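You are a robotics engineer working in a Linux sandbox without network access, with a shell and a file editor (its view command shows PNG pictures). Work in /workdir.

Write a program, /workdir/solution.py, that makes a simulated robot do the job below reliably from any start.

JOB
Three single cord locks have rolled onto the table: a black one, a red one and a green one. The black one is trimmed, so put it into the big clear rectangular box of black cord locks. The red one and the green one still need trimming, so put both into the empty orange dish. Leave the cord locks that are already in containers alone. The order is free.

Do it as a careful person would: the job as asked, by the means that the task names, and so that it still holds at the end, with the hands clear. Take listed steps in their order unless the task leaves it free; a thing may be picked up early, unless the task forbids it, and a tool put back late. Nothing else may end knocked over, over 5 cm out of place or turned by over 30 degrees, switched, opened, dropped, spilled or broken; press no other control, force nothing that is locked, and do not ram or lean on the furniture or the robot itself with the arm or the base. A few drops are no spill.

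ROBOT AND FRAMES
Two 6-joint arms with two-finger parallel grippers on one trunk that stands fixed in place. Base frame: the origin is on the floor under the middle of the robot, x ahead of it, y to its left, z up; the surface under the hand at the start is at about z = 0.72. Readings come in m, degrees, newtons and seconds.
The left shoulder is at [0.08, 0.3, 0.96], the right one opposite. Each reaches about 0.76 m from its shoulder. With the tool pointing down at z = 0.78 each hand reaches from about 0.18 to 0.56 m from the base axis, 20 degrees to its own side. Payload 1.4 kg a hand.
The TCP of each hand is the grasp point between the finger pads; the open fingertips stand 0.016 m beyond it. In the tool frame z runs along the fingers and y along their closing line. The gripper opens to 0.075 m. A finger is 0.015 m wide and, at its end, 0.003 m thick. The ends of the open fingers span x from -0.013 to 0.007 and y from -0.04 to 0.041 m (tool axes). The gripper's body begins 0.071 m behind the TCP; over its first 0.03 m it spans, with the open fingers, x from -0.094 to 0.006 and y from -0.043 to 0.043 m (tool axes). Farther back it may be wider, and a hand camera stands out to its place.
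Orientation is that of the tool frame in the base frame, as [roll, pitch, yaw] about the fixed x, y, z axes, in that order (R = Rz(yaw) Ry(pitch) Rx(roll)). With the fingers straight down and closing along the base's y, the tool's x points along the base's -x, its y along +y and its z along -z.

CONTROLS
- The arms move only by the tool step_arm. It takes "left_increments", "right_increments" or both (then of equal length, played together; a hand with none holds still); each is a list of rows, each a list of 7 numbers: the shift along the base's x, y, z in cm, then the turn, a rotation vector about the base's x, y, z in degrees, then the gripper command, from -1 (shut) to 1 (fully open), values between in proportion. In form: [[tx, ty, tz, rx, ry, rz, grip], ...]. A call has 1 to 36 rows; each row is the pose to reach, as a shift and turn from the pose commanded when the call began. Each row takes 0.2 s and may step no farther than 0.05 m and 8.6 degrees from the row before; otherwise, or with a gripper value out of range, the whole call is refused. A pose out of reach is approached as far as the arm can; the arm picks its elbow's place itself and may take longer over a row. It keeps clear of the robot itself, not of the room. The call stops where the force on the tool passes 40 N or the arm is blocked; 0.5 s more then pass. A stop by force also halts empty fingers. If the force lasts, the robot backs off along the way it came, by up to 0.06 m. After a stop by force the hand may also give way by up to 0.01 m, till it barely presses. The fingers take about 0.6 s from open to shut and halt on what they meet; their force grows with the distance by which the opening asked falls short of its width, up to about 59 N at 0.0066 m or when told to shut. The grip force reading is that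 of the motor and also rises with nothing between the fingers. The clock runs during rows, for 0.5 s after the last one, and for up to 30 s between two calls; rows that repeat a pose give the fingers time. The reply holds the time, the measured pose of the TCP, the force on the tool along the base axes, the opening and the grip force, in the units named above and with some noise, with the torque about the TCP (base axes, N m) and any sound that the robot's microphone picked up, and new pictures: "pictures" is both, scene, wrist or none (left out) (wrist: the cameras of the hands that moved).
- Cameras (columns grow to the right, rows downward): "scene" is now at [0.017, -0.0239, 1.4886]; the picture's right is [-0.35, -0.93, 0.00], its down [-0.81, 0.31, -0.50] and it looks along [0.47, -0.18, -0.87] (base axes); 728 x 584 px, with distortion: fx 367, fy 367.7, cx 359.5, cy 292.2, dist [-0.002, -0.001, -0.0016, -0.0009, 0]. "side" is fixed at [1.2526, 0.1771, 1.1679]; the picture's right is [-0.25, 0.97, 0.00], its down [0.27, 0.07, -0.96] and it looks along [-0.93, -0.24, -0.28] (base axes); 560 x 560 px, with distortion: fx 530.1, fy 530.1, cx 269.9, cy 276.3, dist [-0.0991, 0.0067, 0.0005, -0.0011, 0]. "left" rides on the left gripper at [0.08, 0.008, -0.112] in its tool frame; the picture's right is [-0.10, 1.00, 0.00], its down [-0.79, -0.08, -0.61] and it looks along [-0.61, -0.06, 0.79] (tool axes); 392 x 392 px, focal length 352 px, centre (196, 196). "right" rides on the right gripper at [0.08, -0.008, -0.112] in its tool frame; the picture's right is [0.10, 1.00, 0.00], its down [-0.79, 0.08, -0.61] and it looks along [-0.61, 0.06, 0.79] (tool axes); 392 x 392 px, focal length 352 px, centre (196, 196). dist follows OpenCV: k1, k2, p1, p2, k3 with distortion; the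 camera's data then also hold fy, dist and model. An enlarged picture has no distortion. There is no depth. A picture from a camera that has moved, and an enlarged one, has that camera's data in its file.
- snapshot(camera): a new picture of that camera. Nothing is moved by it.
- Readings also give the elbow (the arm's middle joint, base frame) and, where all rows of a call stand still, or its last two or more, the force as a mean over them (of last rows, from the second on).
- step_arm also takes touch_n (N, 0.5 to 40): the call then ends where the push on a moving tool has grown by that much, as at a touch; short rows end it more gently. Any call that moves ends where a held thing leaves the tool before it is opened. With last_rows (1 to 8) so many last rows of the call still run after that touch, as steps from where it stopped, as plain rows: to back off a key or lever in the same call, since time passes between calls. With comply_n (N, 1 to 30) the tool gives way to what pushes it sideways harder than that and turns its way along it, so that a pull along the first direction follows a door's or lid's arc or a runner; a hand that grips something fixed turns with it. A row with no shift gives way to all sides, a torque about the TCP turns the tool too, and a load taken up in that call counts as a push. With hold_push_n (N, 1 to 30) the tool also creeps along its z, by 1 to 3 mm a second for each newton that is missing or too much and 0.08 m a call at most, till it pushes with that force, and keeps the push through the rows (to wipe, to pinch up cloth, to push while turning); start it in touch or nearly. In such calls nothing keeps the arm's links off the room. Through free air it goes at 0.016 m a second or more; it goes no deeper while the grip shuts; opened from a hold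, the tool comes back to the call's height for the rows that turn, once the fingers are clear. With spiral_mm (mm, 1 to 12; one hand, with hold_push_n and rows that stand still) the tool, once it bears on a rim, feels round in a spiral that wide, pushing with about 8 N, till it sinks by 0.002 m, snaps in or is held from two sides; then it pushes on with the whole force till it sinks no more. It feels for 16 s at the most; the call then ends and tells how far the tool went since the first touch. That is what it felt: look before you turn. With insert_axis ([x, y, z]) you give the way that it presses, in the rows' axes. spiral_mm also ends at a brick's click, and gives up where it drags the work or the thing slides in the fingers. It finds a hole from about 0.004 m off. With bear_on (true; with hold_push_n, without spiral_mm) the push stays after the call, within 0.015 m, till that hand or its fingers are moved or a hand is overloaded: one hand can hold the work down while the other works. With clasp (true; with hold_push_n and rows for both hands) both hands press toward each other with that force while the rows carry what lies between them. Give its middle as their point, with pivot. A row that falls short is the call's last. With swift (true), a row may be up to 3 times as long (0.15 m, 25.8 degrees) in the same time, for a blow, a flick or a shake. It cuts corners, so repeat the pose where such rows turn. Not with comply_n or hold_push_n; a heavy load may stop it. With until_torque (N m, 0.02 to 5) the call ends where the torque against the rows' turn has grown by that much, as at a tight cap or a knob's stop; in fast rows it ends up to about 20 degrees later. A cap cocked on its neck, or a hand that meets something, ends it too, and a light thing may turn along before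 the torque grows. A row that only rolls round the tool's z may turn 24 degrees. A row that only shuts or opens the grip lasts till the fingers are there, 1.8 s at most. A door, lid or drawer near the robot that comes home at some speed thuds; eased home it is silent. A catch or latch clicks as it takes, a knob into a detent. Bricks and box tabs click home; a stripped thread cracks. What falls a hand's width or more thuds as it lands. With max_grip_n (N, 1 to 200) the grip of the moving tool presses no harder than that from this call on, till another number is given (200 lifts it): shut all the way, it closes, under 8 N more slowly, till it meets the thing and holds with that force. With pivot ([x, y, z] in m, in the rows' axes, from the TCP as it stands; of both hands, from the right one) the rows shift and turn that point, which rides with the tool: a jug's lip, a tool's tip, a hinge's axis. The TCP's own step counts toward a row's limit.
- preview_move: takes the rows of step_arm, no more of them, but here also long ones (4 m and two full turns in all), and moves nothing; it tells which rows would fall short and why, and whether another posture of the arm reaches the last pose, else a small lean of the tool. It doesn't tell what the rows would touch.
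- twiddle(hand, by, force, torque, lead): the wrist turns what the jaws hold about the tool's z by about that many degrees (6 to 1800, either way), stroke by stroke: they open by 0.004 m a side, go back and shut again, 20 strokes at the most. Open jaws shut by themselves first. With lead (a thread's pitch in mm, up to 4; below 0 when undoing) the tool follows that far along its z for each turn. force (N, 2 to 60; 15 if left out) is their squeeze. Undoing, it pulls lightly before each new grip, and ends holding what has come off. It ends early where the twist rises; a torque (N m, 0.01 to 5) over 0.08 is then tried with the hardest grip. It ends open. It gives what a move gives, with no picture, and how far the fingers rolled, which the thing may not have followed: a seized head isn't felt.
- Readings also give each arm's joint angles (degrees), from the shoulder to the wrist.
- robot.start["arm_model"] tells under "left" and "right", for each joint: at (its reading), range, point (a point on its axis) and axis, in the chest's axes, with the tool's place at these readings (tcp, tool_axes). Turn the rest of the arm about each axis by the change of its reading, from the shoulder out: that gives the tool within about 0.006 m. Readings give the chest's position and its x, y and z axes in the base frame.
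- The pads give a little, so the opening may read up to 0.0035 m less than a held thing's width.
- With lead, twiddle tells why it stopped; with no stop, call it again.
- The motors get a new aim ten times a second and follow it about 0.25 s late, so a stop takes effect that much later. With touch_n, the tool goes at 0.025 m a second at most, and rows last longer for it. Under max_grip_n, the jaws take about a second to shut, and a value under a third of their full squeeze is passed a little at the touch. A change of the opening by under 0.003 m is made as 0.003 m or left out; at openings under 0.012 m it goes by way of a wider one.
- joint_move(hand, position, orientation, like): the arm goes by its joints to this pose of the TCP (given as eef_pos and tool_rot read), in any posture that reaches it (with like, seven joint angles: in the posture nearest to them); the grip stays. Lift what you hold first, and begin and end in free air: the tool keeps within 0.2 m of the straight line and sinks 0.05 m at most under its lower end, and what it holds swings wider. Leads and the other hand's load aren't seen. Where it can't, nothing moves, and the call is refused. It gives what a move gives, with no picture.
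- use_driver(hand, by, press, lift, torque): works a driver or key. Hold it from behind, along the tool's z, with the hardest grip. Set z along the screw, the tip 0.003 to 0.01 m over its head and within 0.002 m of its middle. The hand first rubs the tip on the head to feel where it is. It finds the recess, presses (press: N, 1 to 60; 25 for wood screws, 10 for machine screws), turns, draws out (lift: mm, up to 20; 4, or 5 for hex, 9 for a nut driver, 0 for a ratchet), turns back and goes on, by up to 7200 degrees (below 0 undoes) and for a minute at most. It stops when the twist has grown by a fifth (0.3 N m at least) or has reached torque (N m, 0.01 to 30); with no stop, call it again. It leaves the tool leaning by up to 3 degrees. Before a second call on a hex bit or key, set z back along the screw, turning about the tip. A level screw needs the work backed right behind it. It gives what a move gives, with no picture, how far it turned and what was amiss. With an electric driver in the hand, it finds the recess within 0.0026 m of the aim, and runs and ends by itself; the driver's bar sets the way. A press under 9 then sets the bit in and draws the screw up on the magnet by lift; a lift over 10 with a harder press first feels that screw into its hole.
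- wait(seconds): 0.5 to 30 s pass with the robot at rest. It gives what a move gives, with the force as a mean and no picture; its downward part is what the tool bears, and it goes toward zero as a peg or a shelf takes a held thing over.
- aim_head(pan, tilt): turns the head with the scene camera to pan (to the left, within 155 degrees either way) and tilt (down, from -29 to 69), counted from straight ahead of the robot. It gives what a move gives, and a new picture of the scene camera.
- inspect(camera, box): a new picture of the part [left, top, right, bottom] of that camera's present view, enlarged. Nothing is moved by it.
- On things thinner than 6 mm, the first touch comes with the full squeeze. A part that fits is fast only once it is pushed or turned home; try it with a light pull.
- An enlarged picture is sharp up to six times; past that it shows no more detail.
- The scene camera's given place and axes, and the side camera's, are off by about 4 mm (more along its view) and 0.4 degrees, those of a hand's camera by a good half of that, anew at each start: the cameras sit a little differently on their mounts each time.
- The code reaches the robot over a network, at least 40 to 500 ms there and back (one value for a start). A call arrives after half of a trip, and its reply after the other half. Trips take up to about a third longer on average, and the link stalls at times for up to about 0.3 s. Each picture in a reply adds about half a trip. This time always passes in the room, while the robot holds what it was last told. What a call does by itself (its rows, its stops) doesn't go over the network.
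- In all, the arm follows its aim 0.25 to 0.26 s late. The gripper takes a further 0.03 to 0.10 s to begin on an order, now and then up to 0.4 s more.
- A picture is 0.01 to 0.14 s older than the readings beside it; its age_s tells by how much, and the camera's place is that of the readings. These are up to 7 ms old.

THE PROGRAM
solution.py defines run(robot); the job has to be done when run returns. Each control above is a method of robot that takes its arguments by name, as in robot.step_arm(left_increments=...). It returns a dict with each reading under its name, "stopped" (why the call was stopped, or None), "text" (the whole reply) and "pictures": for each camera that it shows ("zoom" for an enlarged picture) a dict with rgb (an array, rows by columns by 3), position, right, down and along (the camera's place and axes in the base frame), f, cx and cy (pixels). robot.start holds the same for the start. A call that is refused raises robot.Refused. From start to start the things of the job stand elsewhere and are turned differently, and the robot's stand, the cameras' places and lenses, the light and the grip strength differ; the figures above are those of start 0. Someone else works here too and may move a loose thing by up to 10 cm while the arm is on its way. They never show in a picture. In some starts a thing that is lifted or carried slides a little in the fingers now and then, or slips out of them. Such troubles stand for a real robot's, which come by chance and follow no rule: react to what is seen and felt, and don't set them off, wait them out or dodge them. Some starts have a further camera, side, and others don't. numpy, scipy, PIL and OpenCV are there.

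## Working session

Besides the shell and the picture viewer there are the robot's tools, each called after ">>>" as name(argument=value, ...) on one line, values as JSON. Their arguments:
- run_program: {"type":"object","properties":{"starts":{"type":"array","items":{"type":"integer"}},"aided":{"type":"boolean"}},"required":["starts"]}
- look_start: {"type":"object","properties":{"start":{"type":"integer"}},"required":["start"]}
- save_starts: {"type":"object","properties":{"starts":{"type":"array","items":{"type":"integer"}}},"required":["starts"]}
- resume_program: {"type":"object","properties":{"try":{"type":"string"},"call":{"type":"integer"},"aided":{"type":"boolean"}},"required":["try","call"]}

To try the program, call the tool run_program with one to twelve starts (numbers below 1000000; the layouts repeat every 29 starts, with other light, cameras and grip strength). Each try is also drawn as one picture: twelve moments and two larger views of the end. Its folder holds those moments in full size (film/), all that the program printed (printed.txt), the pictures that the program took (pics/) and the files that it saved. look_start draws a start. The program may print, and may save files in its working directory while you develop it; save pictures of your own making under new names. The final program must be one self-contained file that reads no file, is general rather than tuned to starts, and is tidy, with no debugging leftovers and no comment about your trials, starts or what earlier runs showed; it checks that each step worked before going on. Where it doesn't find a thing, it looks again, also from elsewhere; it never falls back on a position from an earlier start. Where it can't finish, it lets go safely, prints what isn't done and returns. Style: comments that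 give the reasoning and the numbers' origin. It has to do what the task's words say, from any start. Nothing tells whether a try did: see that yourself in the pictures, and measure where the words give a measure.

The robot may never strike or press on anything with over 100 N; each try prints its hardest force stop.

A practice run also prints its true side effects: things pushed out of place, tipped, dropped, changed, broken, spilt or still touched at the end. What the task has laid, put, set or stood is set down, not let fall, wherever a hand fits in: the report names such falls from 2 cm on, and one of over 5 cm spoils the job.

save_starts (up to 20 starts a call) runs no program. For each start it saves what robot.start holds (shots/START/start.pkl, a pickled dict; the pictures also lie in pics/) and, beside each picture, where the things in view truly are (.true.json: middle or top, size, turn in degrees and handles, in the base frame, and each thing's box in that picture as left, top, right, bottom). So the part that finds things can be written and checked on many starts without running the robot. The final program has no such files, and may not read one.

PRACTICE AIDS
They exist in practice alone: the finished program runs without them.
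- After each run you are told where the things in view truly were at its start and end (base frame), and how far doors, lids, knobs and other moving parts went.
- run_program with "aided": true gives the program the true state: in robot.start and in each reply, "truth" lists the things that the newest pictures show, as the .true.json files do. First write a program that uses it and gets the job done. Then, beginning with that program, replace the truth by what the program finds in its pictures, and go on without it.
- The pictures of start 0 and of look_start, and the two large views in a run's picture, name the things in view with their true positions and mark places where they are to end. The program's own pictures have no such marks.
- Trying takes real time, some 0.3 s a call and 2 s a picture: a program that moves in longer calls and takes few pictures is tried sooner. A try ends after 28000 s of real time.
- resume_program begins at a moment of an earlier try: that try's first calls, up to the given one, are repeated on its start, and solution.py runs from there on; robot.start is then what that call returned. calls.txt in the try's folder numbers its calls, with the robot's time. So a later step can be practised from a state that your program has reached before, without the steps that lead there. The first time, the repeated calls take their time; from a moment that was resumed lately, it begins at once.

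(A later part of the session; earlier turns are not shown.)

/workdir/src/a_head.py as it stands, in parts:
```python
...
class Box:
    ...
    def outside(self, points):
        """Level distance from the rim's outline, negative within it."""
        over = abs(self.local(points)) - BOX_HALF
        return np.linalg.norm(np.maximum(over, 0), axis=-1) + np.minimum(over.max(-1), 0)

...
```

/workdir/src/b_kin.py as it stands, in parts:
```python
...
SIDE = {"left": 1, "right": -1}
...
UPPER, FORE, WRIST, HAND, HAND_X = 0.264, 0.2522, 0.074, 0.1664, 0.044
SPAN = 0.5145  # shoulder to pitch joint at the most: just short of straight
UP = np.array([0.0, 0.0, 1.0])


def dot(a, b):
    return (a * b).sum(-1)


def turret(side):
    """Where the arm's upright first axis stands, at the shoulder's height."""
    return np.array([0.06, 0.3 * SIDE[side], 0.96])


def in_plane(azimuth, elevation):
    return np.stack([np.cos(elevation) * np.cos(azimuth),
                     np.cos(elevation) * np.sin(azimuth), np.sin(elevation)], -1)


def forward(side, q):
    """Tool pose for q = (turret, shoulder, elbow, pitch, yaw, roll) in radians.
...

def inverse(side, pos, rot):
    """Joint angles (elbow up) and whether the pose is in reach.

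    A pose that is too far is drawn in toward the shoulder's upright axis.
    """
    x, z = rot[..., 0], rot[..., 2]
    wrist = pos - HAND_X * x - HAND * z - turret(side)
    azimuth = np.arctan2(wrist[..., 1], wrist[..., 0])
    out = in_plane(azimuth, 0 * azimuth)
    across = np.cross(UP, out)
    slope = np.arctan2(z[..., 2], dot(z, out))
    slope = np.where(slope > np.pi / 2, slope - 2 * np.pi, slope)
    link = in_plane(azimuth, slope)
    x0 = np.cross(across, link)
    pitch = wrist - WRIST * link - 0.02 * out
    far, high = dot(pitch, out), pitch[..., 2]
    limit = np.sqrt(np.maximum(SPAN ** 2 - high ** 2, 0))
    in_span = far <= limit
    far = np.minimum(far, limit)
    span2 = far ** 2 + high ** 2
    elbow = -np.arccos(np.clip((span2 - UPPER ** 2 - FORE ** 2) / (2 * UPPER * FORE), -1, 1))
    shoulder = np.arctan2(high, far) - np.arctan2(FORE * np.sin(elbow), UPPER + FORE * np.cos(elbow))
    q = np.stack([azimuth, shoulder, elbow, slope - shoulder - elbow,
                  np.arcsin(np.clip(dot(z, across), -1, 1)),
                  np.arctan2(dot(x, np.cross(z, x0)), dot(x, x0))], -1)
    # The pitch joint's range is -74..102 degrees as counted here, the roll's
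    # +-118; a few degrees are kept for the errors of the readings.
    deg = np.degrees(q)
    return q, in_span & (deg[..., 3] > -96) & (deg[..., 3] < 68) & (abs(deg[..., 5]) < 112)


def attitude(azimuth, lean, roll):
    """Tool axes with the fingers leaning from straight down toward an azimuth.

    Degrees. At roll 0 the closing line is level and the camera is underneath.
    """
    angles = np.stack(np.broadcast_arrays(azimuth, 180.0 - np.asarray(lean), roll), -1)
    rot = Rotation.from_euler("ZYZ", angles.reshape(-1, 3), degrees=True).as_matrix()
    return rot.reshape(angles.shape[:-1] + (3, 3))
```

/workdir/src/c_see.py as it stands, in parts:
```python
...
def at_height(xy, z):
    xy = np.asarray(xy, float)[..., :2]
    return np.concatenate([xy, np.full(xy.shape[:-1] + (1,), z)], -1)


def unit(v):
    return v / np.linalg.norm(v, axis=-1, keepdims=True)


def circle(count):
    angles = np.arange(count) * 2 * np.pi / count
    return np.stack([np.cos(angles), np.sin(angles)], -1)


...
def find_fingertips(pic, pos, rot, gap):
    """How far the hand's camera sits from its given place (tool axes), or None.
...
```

```bash
cd /workdir && python3 - <<'E'
import re
s=open('src/b_kin.py').read()
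a=s.index('def inverse'); 
s=s[:a]+'''def inverse(side, pos, rot):
    """Joint angles (elbow up) and by how much the pose lies out of reach.

    That is negative within reach and infinite past a joint's stop. A pose
    that is too far is drawn in toward the turret.
    """
    x, z = rot[..., 0], rot[..., 2]
    wrist = pos - HAND_X * x - HAND * z - turret(side)
    azimuth = np.arctan2(wrist[..., 1], wrist[..., 0])
    out = in_plane(azimuth, 0 * azimuth)
    across = np.cross(UP, out)
    slope = np.arctan2(z[..., 2], dot(z, out))
    slope = np.where(slope > np.pi / 2, slope - 2 * np.pi, slope)
    link = in_plane(azimuth, slope)
    x0 = np.cross(across, link)
    pitch = wrist - WRIST * link - 0.02 * out
    far, high = dot(pitch, out), pitch[..., 2]
    beyond = far - np.sqrt(np.maximum(SPAN ** 2 - high ** 2, 0))
    far = far - np.maximum(beyond, 0)
    span2 = far ** 2 + high ** 2
    elbow = -np.arccos(np.clip((span2 - UPPER ** 2 - FORE ** 2) / (2 * UPPER * FORE), -1, 1))
    shoulder = np.arctan2(high, far) - np.arctan2(FORE * np.sin(elbow), UPPER + FORE * np.cos(elbow))
    q = np.stack([azimuth, shoulder, elbow, slope - shoulder - elbow,
                  np.arcsin(np.clip(dot(z, across), -1, 1)),
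                  np.arctan2(dot(x, np.cross(z, x0)), dot(x, x0))], -1)
    free = ((np.degrees(q) > JOINT_RANGE[0]) & (np.degrees(q) < JOINT_RANGE[1])).all(-1)
    return q, np.where(free, beyond, np.inf)


def attitude(azimuth, lean, incline):
    """Tool axes with the fingers leaning from straight down toward an azimuth.

    Degrees. The camera trails underneath, and the closing line runs across
    that azimuth, inclined from level by the last angle.
    """
    angles = np.stack(np.broadcast_arrays(azimuth, incline, 180.0 - np.asarray(lean)), -1)
    return Rotation.from_euler("ZXY", angles.reshape(-1, 3), degrees=True).as_matrix()


def hand_spheres(side, gap):
    """The hand as spheres (x, y, z, radius in tool axes), from its data sheet and pictures."""
    lines = [[(-0.044, 0, -0.09, 0.031), (-0.044, 0, -HAND, 0.038)],  # motors
             [(0, 0, -0.117, 0.006), (0.075, 0.008 * SIDE[side], -0.117, 0.006)]]  # camera stalk
    for sign in (-1, 1):
        finger = [(0.011, 0.035, -0.055), (0.009, 0.02, -0.025), (0.007, 0.005, 0), (0.005, 0.003, TIP),
                  (-0.006, 0.003, TIP), (-0.02, 0.006, 0), (-0.045, 0.015, -0.03), (-0.09, 0.035, -0.055)]
        lines.append([(x, sign * (gap / 2 + y), z, 0) for x, y, z in finger + finger[:1]])
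        lines.append([(x, sign * 0.048, -0.07, 0.006) for x in (-0.09, 0.004)])
    lines += [[(x, y, -0.07, 0.006) for y in (-0.048, 0.048)] for x in (-0.09, 0.004)]
    spheres = [np.array([(0.088, 0.008 * SIDE[side], -0.12, 0.016)])]  # camera
    for line in map(np.array, lines):
        for a, b in zip(line, line[1:]):
            # No gap may be wider than the box's rim, or that could slip through.
            count = int(np.linalg.norm(b[:3] - a[:3]) / (0.012 + a[3])) + 2
            spheres.append(np.linspace(a, b, count))
    return np.unique(np.vstack(spheres).round(5), axis=0)
'''
s=s.replace('''UP = np.array([0.0, 0.0, 1.0])
''','''TIP = 0.016  # the fingertips' z in tool axes
# Degrees, as counted in forward(): within the stops by more than the readings'
# errors, and with the turret and the elbow well clear of the robot's trunk.
JOINT_RANGE = np.array([[-80, -25, -150, -96, -70, -112], [80, 110, 0, 68, 70, 112]])
UP = np.array([0.0, 0.0, 1.0])
''')
open('src/b_kin.py','w').write(s)
E
cat > src/d_arm.py <<'E'

# ------------------------------------------------------------------------ arm

OPEN_GAP = 0.03  # 7 mm to spare on each side of a lock
GRIP_N = 12  # ample for two grams, and gentle on the plastic
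# What is known beforehand of the joints' true angles less their readings
# (degrees; the arm sags), and of the TCP's place against the head camera's.
OFFSET_MEAN = np.array([0.0, -0.5, -0.8, 2.0, 0.0, 0.0])
OFFSET_SPREAD = np.array([0.6, 0.8, 1.2, 2.0, 1.5, 1.5])
PLACE_SPREAD = np.array([0.008, 0.008, 0.004])


class Setback(Exception):
    """A step did not work; the job goes on from a new look at the table."""


class Arm:
    """One arm, moved and seen in the frame in which the head camera finds things."""

    def __init__(self, robot, side):
        self.robot, self.side = robot, side
        self.grip = 1.0
        self.note(robot.start)
        self.home = self.reading
        pic, (pos, rot) = robot.start["pictures"][side], self.reading
        self.size = pic["rgb"].shape
        self.lens = {key: pic[key] for key in ("f", "cx", "cy")}
        self.mount = {key: pic[key] @ rot for key in AXES}
        self.mount["position"] = (pic["position"] - pos) @ rot
        self.mount_errors = []
        self.check_mount(pic)
        self.sightings = []
        self.calibrate()

    def note(self, reply):
        angles = reply[self.side + "_tool_rot"]
        self.reading = (np.array(reply[self.side + "_eef_pos"]),
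                        Rotation.from_euler("xyz", angles, degrees=True).as_matrix())
        self.gap = reply[self.side + "_finger_gap"]
        self.push_up = reply[self.side + "_contact_force"][2]

    def corrected(self, reading, errors):
        """The true pose for a reading, given six joint offsets and a shift."""
        q = inverse(self.side, *reading)[0]
        pos, rot, _ = forward(self.side, np.array([q, q + errors[:6]]))
        return reading[0] + pos[1] - pos[0] + errors[6:], rot[1]

    def calibrate(self):
        """Fit the errors so that the locks seen from the hand lie where the head saw them."""
        def misfits(errors):
            rows = [(np.degrees(errors[:6]) - OFFSET_MEAN) / OFFSET_SPREAD,
                    (self.corrected(self.home, errors)[0] - self.home[0]) / PLACE_SPREAD]
            for reading, in_tool, place in self.sightings:
                pos, rot = self.corrected(reading, errors)
                rows.append((pos + rot @ (in_tool + self.mount_error) - place) / 0.0015)
            return np.concatenate(rows)

        self.errors = least_squares(misfits, np.zeros(9), x_scale=0.01, loss="soft_l1").x

    @property
    def pose(self):
        return self.corrected(self.reading, self.errors)

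    @property
    def mount_error(self):
        return np.median(self.mount_errors, 0) if self.mount_errors else np.zeros(3)

    @property
    def holds(self):
        """A lock is 13 to 21 mm across, and the pads give a little."""
        return self.grip < -0.9 and 0.009 < self.gap < 0.024

    def joints(self, pos, rot):
        return inverse(self.side, pos - self.errors[6:], rot)

    def check_mount(self, pic):
        """Measure the camera's place against the fingertips, if they stand out."""
        error = find_fingertips({**pic, **self.mount}, self.gap)
        log("   mount", self.side, None if error is None else error * 1000)  # DEV
        if error is not None:
            self.mount_errors.append(error)

    def camera(self, pic=None):
        """A picture of the hand's camera (or its whole view) from its true place."""
        pos, rot = self.pose
        axes = {key: rot @ self.mount[key] for key in AXES}
        return {**(pic or self.lens), **axes, "position": pos + rot @ (self.mount["position"] + self.mount_error)}

    def zoom(self, points, margin):
        return self.camera(enlarge(self.robot, self.side, self.camera(), self.size, points, margin))

    def step(self, rows):
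        """Play rows of shift (cm) and turn (degrees); a stopped call is a setback."""
        rows = [[float(value) for value in row] + [self.grip] for row in rows]
        reply = self.robot.step_arm(**{self.side + "_increments": rows}, max_grip_n=GRIP_N)
        self.note(reply)
        log("   step", self.side, len(rows), self.reading[0] * 1000, "gap", self.gap, reply[self.side + "_finger_force"], "F", reply[self.side + "_contact_force"], reply["stopped"] or "")  # DEV
        if reply["stopped"]:
            raise Setback(f"the {self.side} arm stopped: {reply['stopped']}")

    def set_gap(self, gap):
        self.grip = gap / 0.0375 - 1
        self.step(np.zeros((5, 6)))

    def line(self, start, end, bow=0.0):
        """Joint angles along a straight or sideways bowed way between two poses.

        The tool turns as the joints would, which keeps them off their stops.
        """
        (a, _), (b, _) = start, end
        qa, qb = self.joints(*start)[0], self.joints(*end)[0]
        length = np.linalg.norm(b - a) + 2 * abs(bow)
        count = int(max(length / 0.01, np.degrees(abs(qb - qa)[[0, 3, 4, 5]]).max() / 2)) + 2
        part = np.linspace(0, 1, count)[:, None]
        aside = unit(np.cross(UP, b - a) + 1e-9)
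        pos = a + part * (b - a) + bow * np.sin(np.pi * part) * aside
        return self.joints(pos, forward(self.side, qa + part * (qb - qa))[1])[0]

    def follow(self, path, pace=0.03):
        """Move through closely spaced joint angles, by at most pace and 7 degrees a row.

        Rows count from the present reading, which takes out the sag so far.
        """
        pos, rot, _ = forward(self.side, path - self.errors[:6])
        turns = Rotation.from_matrix(rot)
        need = np.maximum(np.linalg.norm(np.diff(pos, axis=0), axis=-1) / pace,
                          np.degrees((turns[1:] * turns[:-1].inv()).magnitude()) / 7)
        rows_so_far = np.r_[0, np.cumsum(need + 1e-9)]
        count = int(rows_so_far[-1]) + 1
        places = np.linspace(0, rows_so_far[-1], count + 1)[1:]
        q = np.stack([np.interp(places, rows_so_far, angles) for angles in path.T], -1)
        pos, rot, _ = forward(self.side, q - self.errors[:6])
        from_pos, from_rot = self.reading
        for first in range(0, count, 32):
            part = slice(first, first + 32)
            turns = Rotation.from_matrix(rot[part] @ from_rot.T).as_rotvec(degrees=True)
            self.step(np.c_[100 * (pos[part] - from_pos), turns])
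            from_pos, from_rot = pos[part][-1], rot[part][-1]

    def go(self, pos, rot, within=0.002, pace=0.015):
        """Go straight to a pose and make up for what friction and sag leave over."""
        for _ in range(3):
            self.follow(self.line(self.pose, (pos, rot)), pace)
            if np.linalg.norm(self.pose[0] - pos) < within + max(self.joints(pos, rot)[1], 0):
                break

    def sink(self, lowest):
        """Go down in short steps till the hand bears on something or the TCP is that low.

        The force reading is mostly friction, so a touch is told by the hand
        staying behind its command: about 3 N for 8 mm on this soft arm.
        """
        behind = 0.0
        while behind < 0.008:
            height = self.pose[0][2]
            if height < lowest + 0.001:
                return
            drop = min(0.004, height - lowest + 0.001)
            self.step([[0, 0, -100 * drop, 0, 0, 0]] * 2)
            behind = max(behind + drop - (height - self.pose[0][2]), 0)
E
cat > src/e_plan.py <<'E'

# ------------------------------------------------------------------- planning

# The attitudes to choose from: azimuth, lean and incline in degrees. A lean
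# past 52 degrees would bring the hand's camera down on the table.
AZIMUTH, LEAN, INCLINE = (grid.ravel() for grid in np.meshgrid(
    np.arange(-180, 180, 7.5), np.r_[-30:40:5, 40:53:2], np.arange(-42, 43, 7)))
ATTITUDES = attitude(AZIMUTH, LEAN, INCLINE)
BACK_OFF = 0.07  # from the grasp to the first look: a lock 3 cm off is still in view


@dataclass
class Plan:
    cost: float  # 1 stands for a slight drawback, 10 for a grave one
    pos: np.ndarray = None  # the TCP's
    rot: np.ndarray = None
    spot: np.ndarray = None  # the lock's middle


def cheapest(plans):
    return min(plans, key=lambda plan: plan.cost, default=Plan(np.inf))


@dataclass
class Room:
    dish: np.ndarray  # x, y
    box: Box
    locks: list
    table: ConvexHull = None  # of all that was seen standing on the table

    def in_dish(self, points):
        return np.linalg.norm(points[..., :2] - self.dish, axis=-1) < DISH_R - 0.01

    def resting(self, xy):
        """The middle of a lock that lies at x, y."""
        return at_height(xy, (FLOOR if self.in_dish(xy) else TABLE) + LOCK_MID)

    def on_table(self, points):
        """The least distance that there can be to the table's edge."""
        planes = self.table.equations
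        return -(points[..., :2] @ planes[:, :2].T + planes[:, 2]).max(-1)

    def distance(self, points, but=None):
        """From points to the box's walls, the dish's wall and the locks, but one."""
        z = points[..., 2]
        out = self.box.outside(points)
        wall = np.maximum(out, -out - BOX_RIM - BOX_TAPER * np.maximum(BOX_TOP - z, 0))
        box = np.hypot(np.maximum(wall, 0), np.maximum(z - BOX_TOP, 0))
        radius = np.linalg.norm(points[..., :2] - self.dish, axis=-1)
        rim = np.hypot(np.maximum(radius - DISH_R, 0), np.maximum(z - DISH_TOP, 0))
        slope = (z - FLOOR + DISH_FLOOR_R - radius) * 0.7  # its wall rises at 45 degrees
        nearest = np.minimum(box, np.maximum(rim, slope * (radius < DISH_R)))
        for lock in self.locks:
            if lock is not but:
                nearest = np.minimum(nearest, np.linalg.norm(points - lock.pos, axis=-1) - CAP_END)
        return nearest

    def clearance(self, arm, q, gap, but=None):
        """The least room round the hand and the forearm for each set of joint angles."""
        pos, rot, (elbow, pitch, wrist) = forward(arm.side, q)
        hand = hand_spheres(arm.side, gap)
        links = np.stack([(wrist + pitch) / 2, pitch, 0.75 * pitch + 0.25 * elbow, (pitch + elbow) / 2], 1)
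        points = np.concatenate([pos[:, None] + hand[:, :3] @ rot.transpose(0, 2, 1), links], 1) + arm.errors[6:]
        radii = np.r_[hand[:, 3], [0.04] * 4]
        room = self.distance(points, but) - radii
        # The fingers are meant to come down to the table; nothing behind them is.
        behind = np.r_[hand[:, 2] < -0.05, [True] * 4]
        return np.minimum(room.min(1), (points[..., 2] - radii - TABLE)[:, behind].min(1))


def tightness(clearance):
    """The cost of little room; 3 cm cover all errors, 1 cm the calibrated ones."""
    return np.where(clearance > 0.002, (np.maximum(0.03 - clearance, 0) / 0.01) ** 2, np.inf)


def best_pose(arm, room, spots, spot_costs, grips, costs, gap, but=None, back_off=0.0):
    """The best of all attitudes that bring the grip point to one of the spots.

    grips holds that point in tool axes and costs the cost, for each attitude.
    """
    best = Plan(np.inf)
    chosen = np.isfinite(costs)
    rots, costs = ATTITUDES[chosen], costs[chosen]
    offsets = (rots @ np.broadcast_to(grips, (len(chosen), 3))[chosen, :, None])[..., 0]
    now = arm.joints(*arm.pose)[0]
    for k in np.argsort(spot_costs):
        if spot_costs[k] + costs.min() >= best.cost:
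            break
        pos = spots[k] - offsets
        q, beyond = arm.joints(pos, rots)
        # A pose just out of reach is kept: the arm may prove longer once calibrated.
        total = spot_costs[k] + costs + (np.maximum(beyond + 0.008, 0) / 0.004) ** 2
        total += 0.3 * abs(q - now)[:, 4:].sum(1) + np.where(beyond < 0.025, 0, np.inf)
        order = np.argsort(total)
        for first in range(0, len(order), 200):
            part = order[first:first + 200]
            part = part[total[part] < best.cost]
            if not len(part):
                break
            full = total[part] + tightness(room.clearance(arm, q[part], gap, but))
            if back_off:
                hover = arm.joints(pos[part] - back_off * rots[part, :, 2], rots[part])[0]
                full += 0.5 * tightness(room.clearance(arm, hover, gap, but))
            i = full.argmin()
            if full[i] < best.cost:
                best = Plan(full[i], pos[part[i]], rots[part[i]], spots[k])
    return best


def grip_points(rots):
    """Where a lock on the table lies between the pads when their lowest corner is 1 mm over it."""
    down = -rots[..., 2, :]
    middle = np.array([0.0, 0.0, TIP - LOCK_MID + 0.001])
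    corner = 0.0053 * abs(down[..., 0]) + (LOCK_R + 0.002) * abs(down[..., 1]) + (TIP - middle[2]) * down[..., 2]
    way = down * [1, 0, 1]
    return middle + ((corner - LOCK_MID + 0.001) / dot(way, way))[..., None] * way


def plunger_cost(plunger, azimuth):
    """Pads that close along the plunger meet its cap first and may spin the lock."""
    return 2.5 * np.clip((abs((plunger - azimuth + 90) % 180 - 90) - 20) / 35, 0, 1)


def grasp_costs():
    """Upright and level is best; an incline leaves little of the pads on the ball."""
    return np.where(abs(INCLINE) < 22, (LEAN / 45) ** 2 + (INCLINE / 6) ** 2, np.inf)


def plan_grasp(arm, room, lock):
    costs = grasp_costs() + plunger_cost(lock.plunger, AZIMUTH)
    return best_pose(arm, room, [lock.pos], [0.0], grip_points(ATTITUDES), costs, OPEN_GAP, lock, BACK_OFF)


def tilt_costs(grasp):
    """A lock that is set down tilted rolls back onto its flat, so keep it level if possible."""
    return np.degrees(np.arccos(np.clip(ATTITUDES[:, 2] @ grasp.rot[2], -1, 1))) / 40


def plan_dish(arm, room, lock, grasp, grip):
    """A place on the dish's flat floor, apart from a lock that is there."""
    spots = at_height(room.dish + 0.022 * circle(8), FLOOR + LOCK_MID)
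    return best_pose(arm, room, spots, np.zeros(len(spots)), grip, tilt_costs(grasp), OPEN_GAP, lock)


def plan_box(arm, room, grip):
    """A place in the box. Letting go above its floor is the price of room over the near rim."""
    inner = BOX_HALF - 0.05
    xy = room.box.centre + np.stack(np.meshgrid(*np.linspace(-inner, inner, 9).T), -1).reshape(-1, 2) @ room.box.axes
    falls = {0.0: 0.0, 0.012: 0.7, 0.024: 3.5, 0.036: 6.0}
    spots = np.vstack([at_height(xy, FLOOR + LOCK_MID + fall) for fall in falls])
    return best_pose(arm, room, spots, np.repeat(list(falls.values()), len(xy)), grip, np.zeros(len(LEAN)), BOX_GAP)


def plan_relay(giver, taker, room, lock, grasp, grip):
    """Where and how one arm lays a lock on the table so that the other can take it well."""
    spots = at_height(np.stack(np.meshgrid(*np.arange(TABLE_AREA[0], TABLE_AREA[1], 0.025).T)), 0)
    return spots


def route(arm, room, goal, but=None, carrying=False):
    """The lowest way up, across and down that has room all along.

    A lock that slips should have a short fall, and onto the table.
    """
    start = arm.pose
    ends = np.array([start[0], goal[0]])
    best, best_cost = None, np.inf
    for height in np.arange(max(*ends[:, 2], TABLE + 0.05), TABLE + 0.26, 0.015):
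        up, over = ((at_height(pos, height), rot) for pos, rot in (start, goal))
        for bow in np.linalg.norm(up[0] - over[0]) * np.array([0, -0.15, 0.15, -0.3, 0.3]):
            across = arm.line(up, over, bow)
            cost = 10 * height + 3 * abs(bow)
            cost += 20 * min(tightness(room.clearance(arm, across, arm.gap, but).min()), 50)
            if carrying:
                way = forward(arm.side, across)[0]
                cost += 50 * max(-room.on_table(way).min(), 0)
            if cost < best_cost:
                best, best_cost = (up, across, over), cost
    up, across, over = best
    return np.vstack([arm.line(start, up), across, arm.line(over, goal)])
E
```

```text
(no output)
```

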